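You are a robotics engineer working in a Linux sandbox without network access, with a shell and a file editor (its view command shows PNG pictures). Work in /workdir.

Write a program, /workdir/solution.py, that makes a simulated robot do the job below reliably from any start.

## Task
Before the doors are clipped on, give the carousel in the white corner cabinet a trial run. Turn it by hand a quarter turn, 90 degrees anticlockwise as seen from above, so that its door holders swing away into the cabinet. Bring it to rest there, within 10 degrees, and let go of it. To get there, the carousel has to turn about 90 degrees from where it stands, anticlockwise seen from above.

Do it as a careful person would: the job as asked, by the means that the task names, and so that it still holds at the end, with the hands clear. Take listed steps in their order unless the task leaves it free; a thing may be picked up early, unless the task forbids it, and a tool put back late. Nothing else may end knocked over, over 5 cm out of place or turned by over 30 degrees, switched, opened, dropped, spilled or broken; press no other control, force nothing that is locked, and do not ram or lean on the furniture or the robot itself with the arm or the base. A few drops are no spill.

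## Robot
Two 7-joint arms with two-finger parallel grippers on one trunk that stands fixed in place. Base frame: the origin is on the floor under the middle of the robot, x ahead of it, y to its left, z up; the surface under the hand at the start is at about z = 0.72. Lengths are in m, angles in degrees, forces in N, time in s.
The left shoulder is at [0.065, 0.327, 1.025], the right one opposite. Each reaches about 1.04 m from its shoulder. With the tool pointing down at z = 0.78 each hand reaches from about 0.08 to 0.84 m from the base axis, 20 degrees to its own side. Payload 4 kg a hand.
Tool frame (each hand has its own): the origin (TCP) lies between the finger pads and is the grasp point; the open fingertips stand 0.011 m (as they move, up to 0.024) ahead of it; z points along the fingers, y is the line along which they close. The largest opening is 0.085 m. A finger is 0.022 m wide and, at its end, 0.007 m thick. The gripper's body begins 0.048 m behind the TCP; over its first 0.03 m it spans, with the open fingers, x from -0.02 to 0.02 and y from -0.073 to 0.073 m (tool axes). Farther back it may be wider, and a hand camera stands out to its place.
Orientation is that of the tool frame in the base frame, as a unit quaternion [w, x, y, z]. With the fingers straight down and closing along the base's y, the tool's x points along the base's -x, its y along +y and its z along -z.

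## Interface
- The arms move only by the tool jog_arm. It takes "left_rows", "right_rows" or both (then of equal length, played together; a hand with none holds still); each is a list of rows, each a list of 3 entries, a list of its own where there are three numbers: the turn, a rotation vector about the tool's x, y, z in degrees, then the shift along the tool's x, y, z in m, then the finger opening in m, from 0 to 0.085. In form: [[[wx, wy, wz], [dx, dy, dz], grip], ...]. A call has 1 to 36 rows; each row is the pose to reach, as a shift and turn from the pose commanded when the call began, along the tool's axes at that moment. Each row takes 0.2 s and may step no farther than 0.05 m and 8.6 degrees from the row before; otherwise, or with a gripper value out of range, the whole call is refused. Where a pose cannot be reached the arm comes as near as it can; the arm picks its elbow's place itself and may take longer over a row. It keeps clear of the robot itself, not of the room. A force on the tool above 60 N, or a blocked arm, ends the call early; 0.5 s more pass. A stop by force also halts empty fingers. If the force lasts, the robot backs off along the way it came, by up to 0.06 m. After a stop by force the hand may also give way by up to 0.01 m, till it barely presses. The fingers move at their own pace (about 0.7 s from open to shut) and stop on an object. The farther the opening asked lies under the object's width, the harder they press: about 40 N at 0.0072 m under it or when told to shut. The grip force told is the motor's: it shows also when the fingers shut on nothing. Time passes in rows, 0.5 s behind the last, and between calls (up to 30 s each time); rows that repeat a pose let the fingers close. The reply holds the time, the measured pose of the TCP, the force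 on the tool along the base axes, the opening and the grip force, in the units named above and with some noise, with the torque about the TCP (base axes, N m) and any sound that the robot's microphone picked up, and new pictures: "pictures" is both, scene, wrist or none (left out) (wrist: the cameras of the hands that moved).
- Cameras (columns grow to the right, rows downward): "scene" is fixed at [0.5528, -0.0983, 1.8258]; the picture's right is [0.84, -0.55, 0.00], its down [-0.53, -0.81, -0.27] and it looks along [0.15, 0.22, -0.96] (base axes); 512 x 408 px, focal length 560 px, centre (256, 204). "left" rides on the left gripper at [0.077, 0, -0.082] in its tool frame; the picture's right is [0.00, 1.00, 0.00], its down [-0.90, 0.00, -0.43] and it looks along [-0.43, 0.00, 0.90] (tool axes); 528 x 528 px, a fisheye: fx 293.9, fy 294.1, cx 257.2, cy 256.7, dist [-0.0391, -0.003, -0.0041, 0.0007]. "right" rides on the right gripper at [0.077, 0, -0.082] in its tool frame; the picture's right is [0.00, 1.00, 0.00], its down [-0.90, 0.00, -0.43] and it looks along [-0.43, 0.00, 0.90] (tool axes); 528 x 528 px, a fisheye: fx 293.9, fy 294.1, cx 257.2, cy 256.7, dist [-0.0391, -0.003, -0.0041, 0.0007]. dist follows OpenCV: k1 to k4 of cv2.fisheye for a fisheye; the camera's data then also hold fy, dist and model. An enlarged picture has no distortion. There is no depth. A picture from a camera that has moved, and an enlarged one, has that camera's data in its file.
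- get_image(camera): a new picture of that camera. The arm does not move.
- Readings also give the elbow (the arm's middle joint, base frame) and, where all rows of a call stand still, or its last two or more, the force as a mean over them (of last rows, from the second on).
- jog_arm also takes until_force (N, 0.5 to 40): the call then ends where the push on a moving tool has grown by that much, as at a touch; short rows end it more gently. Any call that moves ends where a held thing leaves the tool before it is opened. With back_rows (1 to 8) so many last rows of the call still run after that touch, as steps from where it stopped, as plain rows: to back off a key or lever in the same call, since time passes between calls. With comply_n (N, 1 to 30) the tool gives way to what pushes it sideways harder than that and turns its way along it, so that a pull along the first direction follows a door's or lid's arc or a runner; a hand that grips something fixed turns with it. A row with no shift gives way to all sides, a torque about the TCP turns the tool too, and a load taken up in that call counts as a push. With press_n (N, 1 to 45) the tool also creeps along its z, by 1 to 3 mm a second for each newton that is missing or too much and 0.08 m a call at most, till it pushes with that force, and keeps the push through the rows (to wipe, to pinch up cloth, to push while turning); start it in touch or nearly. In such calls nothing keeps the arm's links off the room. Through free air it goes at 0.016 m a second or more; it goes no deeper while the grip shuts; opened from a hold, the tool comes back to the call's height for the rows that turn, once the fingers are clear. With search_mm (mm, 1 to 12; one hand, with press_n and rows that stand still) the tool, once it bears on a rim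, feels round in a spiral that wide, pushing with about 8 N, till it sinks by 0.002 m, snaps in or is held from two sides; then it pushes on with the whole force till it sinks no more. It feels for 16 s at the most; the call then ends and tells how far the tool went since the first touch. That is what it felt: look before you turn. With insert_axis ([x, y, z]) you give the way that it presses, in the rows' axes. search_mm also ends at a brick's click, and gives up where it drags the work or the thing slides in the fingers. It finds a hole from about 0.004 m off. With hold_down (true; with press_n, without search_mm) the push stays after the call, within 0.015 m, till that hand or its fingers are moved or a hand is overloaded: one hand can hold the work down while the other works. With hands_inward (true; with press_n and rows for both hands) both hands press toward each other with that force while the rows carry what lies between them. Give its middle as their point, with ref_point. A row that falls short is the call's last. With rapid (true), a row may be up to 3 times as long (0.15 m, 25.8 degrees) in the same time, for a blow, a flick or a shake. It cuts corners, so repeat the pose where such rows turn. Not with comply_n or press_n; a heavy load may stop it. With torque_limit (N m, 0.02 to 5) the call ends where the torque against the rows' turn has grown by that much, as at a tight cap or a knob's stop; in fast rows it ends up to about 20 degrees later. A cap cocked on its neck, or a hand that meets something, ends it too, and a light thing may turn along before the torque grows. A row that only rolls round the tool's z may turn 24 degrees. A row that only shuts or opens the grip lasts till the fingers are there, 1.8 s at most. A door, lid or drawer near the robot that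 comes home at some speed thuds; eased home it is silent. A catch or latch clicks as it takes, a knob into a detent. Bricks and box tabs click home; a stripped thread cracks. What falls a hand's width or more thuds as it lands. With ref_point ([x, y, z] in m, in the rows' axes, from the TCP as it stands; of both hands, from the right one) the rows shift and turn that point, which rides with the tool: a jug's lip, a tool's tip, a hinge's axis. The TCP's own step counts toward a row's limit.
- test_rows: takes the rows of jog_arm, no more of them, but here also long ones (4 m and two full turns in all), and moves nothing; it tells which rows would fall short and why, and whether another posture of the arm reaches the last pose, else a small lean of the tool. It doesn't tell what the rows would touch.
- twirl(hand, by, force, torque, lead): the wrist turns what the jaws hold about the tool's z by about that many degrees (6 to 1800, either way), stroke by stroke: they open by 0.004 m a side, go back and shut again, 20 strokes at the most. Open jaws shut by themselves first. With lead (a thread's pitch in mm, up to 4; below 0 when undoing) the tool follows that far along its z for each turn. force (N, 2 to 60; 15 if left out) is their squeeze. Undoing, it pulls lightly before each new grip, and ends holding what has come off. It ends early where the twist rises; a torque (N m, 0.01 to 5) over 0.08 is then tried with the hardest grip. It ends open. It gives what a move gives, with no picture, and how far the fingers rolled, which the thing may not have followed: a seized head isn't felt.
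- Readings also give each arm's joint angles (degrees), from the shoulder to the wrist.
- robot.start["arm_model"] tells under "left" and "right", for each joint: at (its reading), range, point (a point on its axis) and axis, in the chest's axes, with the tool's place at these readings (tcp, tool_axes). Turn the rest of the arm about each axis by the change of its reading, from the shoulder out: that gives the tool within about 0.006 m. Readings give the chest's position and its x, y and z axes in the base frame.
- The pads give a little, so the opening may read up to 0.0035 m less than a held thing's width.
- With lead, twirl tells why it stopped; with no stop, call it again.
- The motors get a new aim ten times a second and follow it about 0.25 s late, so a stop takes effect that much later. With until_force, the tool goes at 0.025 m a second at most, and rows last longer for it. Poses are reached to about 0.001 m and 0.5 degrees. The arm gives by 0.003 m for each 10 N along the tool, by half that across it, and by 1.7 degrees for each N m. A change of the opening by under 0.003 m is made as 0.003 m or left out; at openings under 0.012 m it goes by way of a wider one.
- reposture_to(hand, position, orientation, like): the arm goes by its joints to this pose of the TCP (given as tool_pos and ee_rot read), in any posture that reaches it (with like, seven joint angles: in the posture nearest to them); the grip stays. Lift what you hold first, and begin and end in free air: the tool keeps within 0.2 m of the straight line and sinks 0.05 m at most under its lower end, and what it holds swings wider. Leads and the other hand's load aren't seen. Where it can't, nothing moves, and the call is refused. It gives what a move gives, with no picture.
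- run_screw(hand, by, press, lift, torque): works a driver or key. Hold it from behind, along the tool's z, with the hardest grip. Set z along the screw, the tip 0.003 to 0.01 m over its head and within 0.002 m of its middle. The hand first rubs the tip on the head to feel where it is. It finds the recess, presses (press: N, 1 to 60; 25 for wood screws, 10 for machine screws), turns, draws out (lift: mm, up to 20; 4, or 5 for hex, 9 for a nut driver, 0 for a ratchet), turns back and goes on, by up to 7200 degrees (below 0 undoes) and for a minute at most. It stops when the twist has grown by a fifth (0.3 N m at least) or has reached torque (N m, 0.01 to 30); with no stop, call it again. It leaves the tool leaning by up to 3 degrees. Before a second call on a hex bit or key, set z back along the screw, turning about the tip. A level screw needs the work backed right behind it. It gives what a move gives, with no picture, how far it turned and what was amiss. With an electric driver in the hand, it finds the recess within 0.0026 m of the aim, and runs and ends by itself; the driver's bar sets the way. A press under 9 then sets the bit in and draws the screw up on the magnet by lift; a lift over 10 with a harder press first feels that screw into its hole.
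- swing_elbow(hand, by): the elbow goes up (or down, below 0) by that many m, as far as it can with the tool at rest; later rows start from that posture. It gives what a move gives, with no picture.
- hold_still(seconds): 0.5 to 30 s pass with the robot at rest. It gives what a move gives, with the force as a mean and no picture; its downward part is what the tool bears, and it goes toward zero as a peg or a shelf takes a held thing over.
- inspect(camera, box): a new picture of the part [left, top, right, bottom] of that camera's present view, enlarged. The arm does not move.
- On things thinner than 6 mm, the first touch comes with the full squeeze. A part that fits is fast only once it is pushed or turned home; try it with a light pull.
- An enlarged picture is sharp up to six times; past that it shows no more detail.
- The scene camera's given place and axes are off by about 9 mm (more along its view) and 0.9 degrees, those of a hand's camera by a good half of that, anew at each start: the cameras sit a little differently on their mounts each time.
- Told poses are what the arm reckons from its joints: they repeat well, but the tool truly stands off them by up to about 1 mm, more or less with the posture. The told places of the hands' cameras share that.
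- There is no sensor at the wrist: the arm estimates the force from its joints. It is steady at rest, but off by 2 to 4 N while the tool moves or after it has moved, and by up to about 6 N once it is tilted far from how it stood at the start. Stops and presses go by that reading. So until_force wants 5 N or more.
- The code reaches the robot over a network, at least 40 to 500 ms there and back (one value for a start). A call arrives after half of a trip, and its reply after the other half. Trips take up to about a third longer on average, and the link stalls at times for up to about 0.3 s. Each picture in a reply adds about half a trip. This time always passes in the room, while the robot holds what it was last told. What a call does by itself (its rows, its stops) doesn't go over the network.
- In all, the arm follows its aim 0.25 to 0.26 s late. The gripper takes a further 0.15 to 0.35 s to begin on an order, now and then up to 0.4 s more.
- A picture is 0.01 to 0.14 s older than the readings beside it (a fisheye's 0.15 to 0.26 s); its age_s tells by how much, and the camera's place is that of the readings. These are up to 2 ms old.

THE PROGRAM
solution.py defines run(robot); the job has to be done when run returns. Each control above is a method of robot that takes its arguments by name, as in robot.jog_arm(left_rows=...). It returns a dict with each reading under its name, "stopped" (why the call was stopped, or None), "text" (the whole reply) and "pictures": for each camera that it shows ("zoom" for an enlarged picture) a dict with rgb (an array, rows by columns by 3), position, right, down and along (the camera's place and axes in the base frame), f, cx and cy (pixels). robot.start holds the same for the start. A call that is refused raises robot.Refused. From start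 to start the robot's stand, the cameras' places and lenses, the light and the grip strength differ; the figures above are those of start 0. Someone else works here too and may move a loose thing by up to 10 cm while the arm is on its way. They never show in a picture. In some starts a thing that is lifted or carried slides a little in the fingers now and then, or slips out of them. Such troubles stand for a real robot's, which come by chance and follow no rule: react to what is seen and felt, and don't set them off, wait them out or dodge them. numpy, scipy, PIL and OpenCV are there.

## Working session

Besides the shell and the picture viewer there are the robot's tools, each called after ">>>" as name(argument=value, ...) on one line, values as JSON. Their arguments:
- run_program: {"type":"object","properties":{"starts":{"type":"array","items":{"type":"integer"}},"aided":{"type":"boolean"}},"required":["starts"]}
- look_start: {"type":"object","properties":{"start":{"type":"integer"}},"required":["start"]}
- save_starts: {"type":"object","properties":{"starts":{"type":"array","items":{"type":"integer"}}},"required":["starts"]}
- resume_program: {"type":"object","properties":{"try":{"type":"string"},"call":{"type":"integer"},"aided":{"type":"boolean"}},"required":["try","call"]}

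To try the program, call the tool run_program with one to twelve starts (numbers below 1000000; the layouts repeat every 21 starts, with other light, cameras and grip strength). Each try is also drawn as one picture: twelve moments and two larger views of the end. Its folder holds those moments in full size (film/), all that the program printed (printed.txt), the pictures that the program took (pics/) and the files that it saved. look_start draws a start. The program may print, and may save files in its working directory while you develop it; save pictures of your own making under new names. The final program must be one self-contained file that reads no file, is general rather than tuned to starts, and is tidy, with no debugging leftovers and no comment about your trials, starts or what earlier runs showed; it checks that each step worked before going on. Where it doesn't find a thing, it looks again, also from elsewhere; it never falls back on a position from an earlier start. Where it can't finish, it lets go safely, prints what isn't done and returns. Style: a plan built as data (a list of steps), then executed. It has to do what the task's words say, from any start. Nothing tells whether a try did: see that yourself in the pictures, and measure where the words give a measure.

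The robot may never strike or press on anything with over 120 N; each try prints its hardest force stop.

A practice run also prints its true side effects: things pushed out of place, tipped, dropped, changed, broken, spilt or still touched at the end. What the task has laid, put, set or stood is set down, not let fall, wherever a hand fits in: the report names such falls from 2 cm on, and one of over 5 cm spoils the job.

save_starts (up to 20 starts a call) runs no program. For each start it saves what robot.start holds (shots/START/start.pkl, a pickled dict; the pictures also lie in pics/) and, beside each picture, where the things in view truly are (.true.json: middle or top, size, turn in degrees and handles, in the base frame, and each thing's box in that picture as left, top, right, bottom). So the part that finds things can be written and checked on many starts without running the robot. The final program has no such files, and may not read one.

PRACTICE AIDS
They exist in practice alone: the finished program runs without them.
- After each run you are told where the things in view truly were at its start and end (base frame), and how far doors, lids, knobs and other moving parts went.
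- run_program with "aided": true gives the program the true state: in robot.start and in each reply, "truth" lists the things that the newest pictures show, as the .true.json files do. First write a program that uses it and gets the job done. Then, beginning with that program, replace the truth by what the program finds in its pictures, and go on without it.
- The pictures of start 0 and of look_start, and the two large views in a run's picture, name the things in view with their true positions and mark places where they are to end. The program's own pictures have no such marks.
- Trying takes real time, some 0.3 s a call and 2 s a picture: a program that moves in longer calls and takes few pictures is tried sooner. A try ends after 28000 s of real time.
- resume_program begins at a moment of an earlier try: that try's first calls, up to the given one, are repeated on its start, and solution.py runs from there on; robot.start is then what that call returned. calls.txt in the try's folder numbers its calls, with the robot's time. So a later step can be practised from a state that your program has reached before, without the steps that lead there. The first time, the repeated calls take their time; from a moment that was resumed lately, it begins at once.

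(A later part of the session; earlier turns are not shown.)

```bash
cd /workdir && python -m py_compile solution.py && echo compiled && cmp solution.py runs/009_start2111/solution.py && echo identical; ls runs | tail -30; cat solution.py
```

```text
compiled
identical
002_start1
004_start0
005_start33
006_start21
006_start4
006_start8
007_start100
007_start101
007_start102
007_start103
007_start105
007_start108
008_start24
008_start28
009_start2100
009_start2101
009_start2102
009_start2103
009_start2104
009_start2105
009_start2106
009_start2107
009_start2108
009_start2109
009_start2110
009_start2111
"""Turn the corner cabinet's carousel a quarter turn anticlockwise and let go of it.

The right hand's camera finds the dark arcs on the upper tray: their centre is the
carousel's axis, and the gap in them tells how far it has turned. The hand pinches the
tray's rim, leads it round the axis in strokes that fit into the cabinet's opening,
stops before it lets go, and looks again after every stroke.

Lengths are in m. Angles are in degrees; a bearing counts anticlockwise from the base's x.
"""
from dataclasses import dataclass

import cv2
import numpy as np
from scipy.ndimage import gaussian_filter1d, maximum_filter1d, uniform_filter1d
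from scipy.optimize import least_squares
from scipy.spatial.transform import Rotation

# The job.
QUARTER_TURN = 90.0
TOLERANCE = 10.0

# The build of the tray and the cabinet, about the carousel's axis.
ARC_PITCH = 0.035
ARC_RADII = 0.09 + ARC_PITCH * np.arange(9)
ARC_END = 50.0                  # the arcs end this far to each side of the notch's middle
RIM_END = 39.0                  # and the round part of the rim this far
RIM_RADIUS = 0.392
RIM_MIDDLE = 0.016              # above the tray's surface, halfway from underside to rail
RIM_HEIGHT = 0.058              # underside to top of rail, as the fingers read it
WING_HOLD = (-31.5, 0.3085)     # bearing from the notch and radius of a hold on its edge
WALL_EDGES = ((32.3, 0.432), (32.8, 0.450))  # bearing from the opening's middle, radius

# The hand's way of working.
OPEN, SHUT = 0.085, 0.0
STAND_OFF = 0.07                # behind a hold, where the approach begins
RIM_WINDOW = (-19.0, 13.5)      # bearings from the opening's middle, clear of both walls
WING_WINDOW = (-4.0, 27.0)      # notch bearings at which its edge can be held
RIM_SKEW, WING_SKEW = 13.0, 44.5  # the tool points this far to the left of the axis
TOUCH_FORCE, JAM_FORCE = 10.0, 25.0

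# Near the robot: where the hand turns, and poses to search from (position, heading, dip).
READY_POSITION = (0.40, -0.26, 1.20)
SEARCH_POSES = (((0.48, -0.26, 1.42), 45, 15), ((0.46, -0.18, 1.46), 30, 20),
                ((0.48, -0.34, 1.46), 55, 20), ((0.46, -0.26, 1.36), 40, 10))

# Viewpoints at the cabinet, each with its stand-ins: bearing from the opening's middle,
# radius, height above the tray, roll about the tool.
FRONT_VIEWS = ((0, 0.52, 0.24, 0), (4, 0.50, 0.20, 0), (-6, 0.54, 0.26, 0))
SIDE_VIEWS = ((-10, 0.54, 0.22, 0), (8, 0.54, 0.22, 0))
ROLLED_VIEWS = ((2, 0.54, 0.26, 90), (-4, 0.56, 0.28, 90))
PARKED = (0, 0.66, 0.22, 0)


class Trouble(Exception):
    """A step did not work."""


# ---------------------------------------------------------------- geometry

def wrap(angle):
    return (angle + 180.0) % 360.0 - 180.0


def about_z(angle):
    return Rotation.from_euler("z", angle, degrees=True)


def polar(centre, bearing, radius, height=0.0):
    bearing, radius, height = np.broadcast_arrays(np.radians(bearing), radius, height)
    return centre + np.stack([radius * np.cos(bearing), radius * np.sin(bearing), height], -1)


def aim(heading, dip=0.0, roll=0.0):
    """A tool orientation. Roll 0 has the camera on top; at 90 the fingers close vertically."""
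    return Rotation.from_euler("ZYZ", [heading, 90.0 + dip, 180.0 + roll], degrees=True)


# ---------------------------------------------------------------- vision

class View:
    """A hand camera's picture. `mount` is the shift and turn (rad) of the camera from its
    told place, in its own axes."""

    def __init__(self, picture):
        self.picture = picture
        self.told_axes = np.column_stack([picture[k] for k in ("right", "down", "along")])
        self.log_grey = np.log(np.asarray(picture["rgb"], np.float32).mean(axis=2) + 8.0)

    def camera(self, mount):
        position = self.picture["position"] + self.told_axes @ mount[:3]
        return position, self.told_axes @ Rotation.from_rotvec(mount[3:]).as_matrix()

    def rays(self, points, mount):
        position, axes = self.camera(mount)
        return (points - position) @ axes

    def pixels(self, points, mount):
        lens, rays = self.picture, self.rays(points, mount)
        across = np.maximum(np.hypot(rays[..., 0], rays[..., 1]), 1e-9)
        angle = np.arctan2(across, rays[..., 2])
        bent = angle * np.polyval([*lens["dist"][::-1], 1.0], angle ** 2)
        flat = rays[..., :2] * (bent / across)[..., None]
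        return flat * [lens["f"], lens["fy"]] + [lens["cx"], lens["cy"]]

    def shade(self, points, mount):
        """The logarithm of the brightness at points of the base frame."""
        pixels = self.pixels(points, mount).astype(np.float32).reshape(len(points), -1, 2)
        shades = cv2.remap(self.log_grey, pixels, None, cv2.INTER_LINEAR,
                           borderMode=cv2.BORDER_REPLICATE)
        return shades.reshape(points.shape[:-1])


@dataclass
class Sighting:
    """The points of the tray's arcs that one view shows."""
    view: View
    rays: np.ndarray            # in the camera's axes
    radii: np.ndarray           # of the arc that each point lies on
    scale: np.ndarray           # pixels per m across that arc


def search_arcs(view, mount):
    """The place in front of the robot that looks most like the upper tray's centre."""
    cell = 0.005
    span = cell * np.arange(-78, 79)
    radius = np.hypot(*np.meshgrid(span, span))
    inside = np.abs(radius - ARC_RADII.mean()) < ARC_PITCH * len(ARC_RADII) / 2
    pattern = -np.cos(2 * np.pi * (radius - ARC_RADII[0]) / ARC_PITCH) * inside
    x, y = np.meshgrid(np.arange(0.25, 1.75, cell), np.arange(-0.75, 1.0, cell))
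    found = []
    for z in np.arange(1.05, view.camera(mount)[0][2] - 0.12, 0.005):
        plane = np.stack([x, y, np.full_like(x, z)], -1)
        shade = view.shade(plane, mount)
        lines = np.clip(shade - cv2.GaussianBlur(shade, (0, 0), 2.5), -0.06, 0.06)
        match = cv2.matchTemplate(lines, pattern.astype(np.float32), cv2.TM_CCORR)
        _, score, _, (column, row) = cv2.minMaxLoc(match)
        found.append((score, tuple(plane[row + len(span) // 2, column + len(span) // 2])))
    return np.array(max(found)[1])


def trace_arcs(view, centre, mount):
    """Find the dark lines near the places where the arcs are expected."""
    bearing, radii = (a.ravel() for a in np.meshgrid(np.arange(0.0, 360.0, 3.0), ARC_RADII))
    offsets = np.linspace(-0.02, 0.02, 81)
    profiles = np.mean([view.shade(polar(centre, bearing[:, None] + d, radii[:, None] + offsets),
                                   mount) for d in (-1, 0, 1)], axis=0)
    depth = gaussian_filter1d(profiles, 16, axis=1) - gaussian_filter1d(profiles, 4, axis=1)
    depth[:, np.abs(offsets) > 0.013] = 0.0
    offset = offsets[depth.argmax(axis=1)]

    here = view.pixels(polar(centre, bearing, radii), mount)
    outward = (view.pixels(polar(centre, bearing, radii + 1e-3), mount) - here) / 1e-3
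    along = view.pixels(polar(centre, bearing + 0.1, radii), mount) - here
    scale = np.abs(np.linalg.det(np.stack([outward, along], 1))) / np.linalg.norm(along, axis=1)

    seen = (depth.max(axis=1) > 0.025) & (np.abs(offset) < 0.012) & (scale * ARC_PITCH > 4)
    rays = view.rays(polar(centre, bearing, radii + offset), mount)
    return Sighting(view, rays[seen], radii[seen], scale[seen])


def arc_errors(sighting, centre, mount):
    """How many pixels each traced point lies off its arc."""
    position, axes = sighting.view.camera(mount)
    rays = sighting.rays @ axes.T
    points = position + rays * ((centre[2] - position[2]) / rays[:, 2:])
    return (np.linalg.norm(points - centre, axis=1) - sighting.radii) * sighting.scale


def fit_arcs(sightings, centre, mount):
    """The tray's centre and the camera's mounting error that best explain the sightings."""
    likely_mount = np.repeat([0.005, 0.01], 3)

    def errors(unknowns):
        return np.concatenate([arc_errors(s, unknowns[:3], unknowns[3:]) for s in sightings]
                              + [unknowns[3:] / likely_mount])

    best = least_squares(errors, np.r_[centre, mount], loss="soft_l1", f_scale=0.5, x_scale=0.01)
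    return best.x[:3], best.x[3:]


def agrees(sighting, centre, mount):
    close = np.abs(arc_errors(sighting, centre, mount)) < 0.6
    return close.sum() >= max(120, 0.55 * len(close))


def sight_tray(view, mount):
    """The arcs in a view and their centre, or None where it shows no tray."""
    centre = search_arcs(view, mount)
    for _ in range(4):
        sighting = trace_arcs(view, centre, mount)
        centre, mount = fit_arcs([sighting], centre, mount)
    return (sighting, centre) if agrees(sighting, centre, mount) else None


def find_notch(view, centre, mount):
    """The bearing of the middle of the gap in the arcs, or None where it is not plain."""
    step, stretch = 0.25, 8.0
    bearings = np.arange(0.0, 360.0, step)
    inner, on, outer = (view.shade(polar(centre, bearings[:, None], ARC_RADII[1:-1] + d), mount)
                        for d in (-0.013, 0.0, 0.013))
    contrast = np.clip(np.median((inner + outer) / 2 - on, axis=1), 0.0, 0.4)

    def mean_at(shift, width):
        means = uniform_filter1d(contrast, round(width / step) + 1, mode="wrap")
        return np.roll(means, -round(shift / step))

    ends = sum(mean_at(side * (ARC_END + stretch / 2), stretch)
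               - mean_at(side * (ARC_END - stretch / 2), stretch) for side in (-1, 1))
    return plain_peak(bearings, ends - 2 * mean_at(0.0, 2 * ARC_END), 0.1, 15.0)


def find_opening(view, centre, mount):
    """The bearing midway between the side walls' front edges, or None where it is not plain."""
    x, y, _ = view.camera(mount)[0] - centre
    bearings = np.degrees(np.arctan2(y, x)) + np.arange(-25.0, 25.0, 0.1)
    heights = np.linspace(0.06, 0.26, 21)

    def sharpness(offset, radius):
        shade = view.shade(polar(centre, bearings[:, None] + offset, radius, heights), mount)
        slope = np.median(gaussian_filter1d(shade, 2.0, axis=0, order=1), axis=1)
        return maximum_filter1d(np.minimum(np.abs(slope) / 0.02, 1.0), 5)

    score = np.mean([sharpness(side * half, radius)
                     for half, radius in WALL_EDGES for side in (-1, 1)], axis=0)
    return plain_peak(bearings, gaussian_filter1d(score - np.median(score), 2.0), 0.3, 4.0)


def plain_peak(bearings, score, least, width):
    """The bearing with the best score, if that is high enough and has no rival."""
    best = bearings[score.argmax()]
    rival = score[np.abs(wrap(bearings - best)) > width].max()
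    return float(best) if score.max() > max(least, 1.25 * rival) else None


# ---------------------------------------------------------------- motion

class Hand:
    """The right hand, moved by poses in the base frame."""

    def __init__(self, robot):
        self.robot = robot
        self.reading = robot.start
        self.at_tray = False

    @property
    def pose(self):
        w, x, y, z = self.reading["right_ee_rot"]
        return np.array(self.reading["right_tool_pos"]), Rotation.from_quat([x, y, z, w])

    @property
    def width(self):
        return self.reading["right_grip_width"]

    def follow(self, poses, grip, **options):
        """Go through the poses and come to rest at the last."""
        start, facing = self.pose
        rows = [[(facing.inv() * rotation).as_rotvec(degrees=True).tolist(),
                 facing.inv().apply(position - start).tolist(), grip]
                for position, rotation in poses]
        self.reading = self.robot.jog_arm(right_rows=rows + rows[-1:] * 2, **options)
        if self.reading["stopped"]:
            raise Trouble(f"the hand was stopped ({self.reading['stopped']})")

    def way_to(self, position, rotation):
        start, facing = self.pose
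        return position - start, (facing.inv() * rotation).as_rotvec(degrees=True)

    def move(self, position, rotation, step=0.025, **options):
        """Go straight to a pose with open fingers."""
        for _ in range(2):
            start, facing = self.pose
            shift, turn = self.way_to(position, rotation)
            count = 2 + int(max(np.linalg.norm(shift) / step, np.linalg.norm(turn) / 6.0))
            self.follow([(start + t * shift, facing * Rotation.from_rotvec(t * turn, degrees=True))
                         for t in np.arange(1, count + 1) / count], OPEN, **options)
            shift, turn = self.way_to(position, rotation)
            if np.linalg.norm(shift) < 0.006 and np.linalg.norm(turn) < 3.0:
                return
        raise Trouble("the hand fell short of its pose")

    def take_hold(self, position, rotation):
        """Slide the fingers over and under the rim and shut them, giving way as they meet it."""
        self.move(position - rotation.apply([0, 0, STAND_OFF]), rotation)
        self.at_tray = True
        self.move(position, rotation, step=0.01, until_force=TOUCH_FORCE)
        for _ in range(2):
            self.follow([self.pose] * 2, SHUT, comply_n=5)
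            if abs(self.width - RIM_HEIGHT) < 0.007 and self.reading["right_finger_force"] > 10:
                return
        raise Trouble("the fingers did not close on the rim")

    def swing(self, centre, sweep):
        """Lead the rim round the axis, easing in and out."""
        start, facing = self.pose
        count = 8 + int(abs(sweep) / 2)
        turns = [about_z(sweep * (1 - np.cos(np.pi * k / count)) / 2) for k in range(1, count + 1)]
        self.follow([(centre + turn.apply(start - centre), turn * facing) for turn in turns],
                    SHUT, until_force=JAM_FORCE)

    def let_go(self):
        """Open the fingers and draw them straight back off the tray."""
        if not self.at_tray:
            return
        for _ in range(3):
            self.reading = self.robot.jog_arm(right_rows=[[[0, 0, 0], [0, 0, 0], OPEN]] * 4)
            if self.width > OPEN - 0.005:
                break
        else:
            raise Trouble("the fingers did not open")
        position, rotation = self.pose
        self.move(position - rotation.apply([0, 0, STAND_OFF]), rotation, step=0.012)
        self.at_tray = False


# ---------------------------------------------------------------- the job

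class Job:
    """What is known about the carousel, and the steps that act on it."""

    def __init__(self, robot):
        self.robot = robot
        self.hand = Hand(robot)
        self.sightings = []
        self.mount = np.zeros(6)
        self.centre = None          # of the upper tray's surface
        self.opening = None         # bearing of the middle of the cabinet's opening
        self.first_notch = None     # bearing of the tray's notch before it was touched
        self.notch = None           # and as last seen

    @property
    def turned(self):
        return wrap(self.notch - self.first_notch)

    def look(self):
        """Take a picture and bring the axis and the notch up to date. Tell if that worked."""
        view = View(self.robot.get_image(camera="right")["pictures"]["right"])
        found = sight_tray(view, self.mount)
        if found is None:
            return False
        sighting, centre = found
        centre, mount = fit_arcs(self.sightings + [sighting], centre, self.mount)
        notch = find_notch(view, centre, mount)
        if notch is None or not agrees(sighting, centre, mount):
            return False
        self.sightings.append(sighting)
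        self.centre, self.mount, self.notch = centre, mount, notch
        return True

    def look_from(self, pose):
        self.hand.move(*pose)
        return self.look() or self.look()

    def viewpoint(self, offset, radius, height, roll):
        bearing = self.opening + offset
        return polar(self.centre, bearing, radius, height), aim(bearing + 180.0, 15.0, roll)

    def measure(self, viewpoints=FRONT_VIEWS):
        if not any(self.look_from(self.viewpoint(*v)) for v in viewpoints):
            raise Trouble("the tray and its notch cannot be made out")

    def choose_hold(self, wanted):
        """A pose on the rim, and as much of the wanted turn as it allows between the walls.

        The round rim is taken where it is in the opening, else the notch's left edge.
        """
        offsets = np.arange(RIM_WINDOW[0], RIM_WINDOW[1] + 0.1, 0.5)
        offsets = offsets[np.abs(wrap(self.opening + offsets - self.notch)) >= RIM_END]
        sweeps = np.clip(offsets + wanted, *RIM_WINDOW) - offsets
        notch = wrap(self.notch - self.opening)
        if np.any(np.abs(sweeps) > 1.0):
            off_middle = np.abs(offsets + sweeps / 2 - np.mean(RIM_WINDOW))
            best = np.argmax(np.abs(sweeps) - 0.1 * off_middle)
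            bearing, radius, skew = self.opening + offsets[best], RIM_RADIUS, RIM_SKEW
            sweep = sweeps[best]
        elif WING_WINDOW[0] <= notch <= WING_WINDOW[1]:
            bearing, radius, skew = self.notch + WING_HOLD[0], WING_HOLD[1], WING_SKEW
            sweep = np.clip(notch + wanted, *WING_WINDOW) - notch
        else:
            raise Trouble("no part of the rim can be held clear of the walls")
        position = polar(self.centre, bearing, radius, RIM_MIDDLE)
        return (position, aim(bearing + 180.0 + skew, roll=90.0)), sweep

    def get_ready(self):
        """Draw the hand toward the shoulder and turn its camera to the front."""
        self.hand.move(np.array(READY_POSITION), aim(60.0, 90.0))

    def find_carousel(self):
        for position, heading, dip in SEARCH_POSES:
            if self.look_from((np.array(position), aim(heading, dip))):
                self.opening = find_opening(self.sightings[-1].view, self.centre, self.mount)
                if self.opening is not None:
                    return
        raise Trouble("the carousel and the cabinet's opening are not in sight")

    def survey(self):
        """Look from several sides, which tells the camera's error from the tray's place."""
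        for viewpoints in (SIDE_VIEWS, ROLLED_VIEWS, FRONT_VIEWS):
            self.measure(viewpoints)
        self.first_notch = self.notch

    def turn_to(self, goal, within):
        """Make strokes until the camera shows the carousel at the goal."""
        for _ in range(4):
            if abs(goal - self.turned) <= within:
                break
            hold, sweep = self.choose_hold(goal - self.turned)
            try:
                self.hand.take_hold(*hold)
                self.hand.swing(self.centre, sweep)
            except Trouble as trouble:
                print(f"A stroke ended early: {trouble}.")
            self.hand.let_go()
            self.measure()
            print(f"The carousel stands at {self.turned:.1f} degrees.")
        if abs(goal - self.turned) > within:
            raise Trouble("the carousel does not follow the hand")

    def confirm_rest(self, goal, within):
        """See that the carousel, left alone, stays at the goal."""
        for _ in range(3):
            before = self.turned
            self.robot.hold_still(seconds=2.0)
            self.measure()
            if abs(self.turned - before) <= 1.0 and abs(goal - self.turned) <= within:
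                return
            self.turn_to(goal, within)
        raise Trouble("the carousel does not stay at rest")

    def withdraw(self):
        self.hand.move(*self.viewpoint(*PARKED))


PLAN = [
    ("get the hand ready", Job.get_ready, {}),
    ("find the carousel", Job.find_carousel, {}),
    ("measure its axis and where it stands", Job.survey, {}),
    ("draw its rim into the opening", Job.turn_to, {"goal": 26.0, "within": 5.0}),
    ("turn it on by the rim", Job.turn_to, {"goal": 58.0, "within": 8.0}),
    ("complete the quarter turn", Job.turn_to, {"goal": QUARTER_TURN, "within": TOLERANCE / 3}),
    ("see that it rests there", Job.confirm_rest, {"goal": QUARTER_TURN, "within": TOLERANCE / 2}),
    ("take the hand away", Job.withdraw, {}),
]


def run(robot):
    job = Job(robot)
    for index, (name, step, arguments) in enumerate(PLAN):
        try:
            step(job, **arguments)
        except (Trouble, robot.Refused) as trouble:
            print(f"Could not {name}: {trouble}.")
            try:
                job.hand.let_go()
            except (Trouble, robot.Refused) as further:
                print(f"The hand is not clear of the tray: {further}.")
            print("Not done: " + "; ".join(entry[0] for entry in PLAN[index:]) + ".")
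            return
    print(f"Done: the carousel rests {job.turned:.1f} degrees anticlockwise of where it stood.")
```

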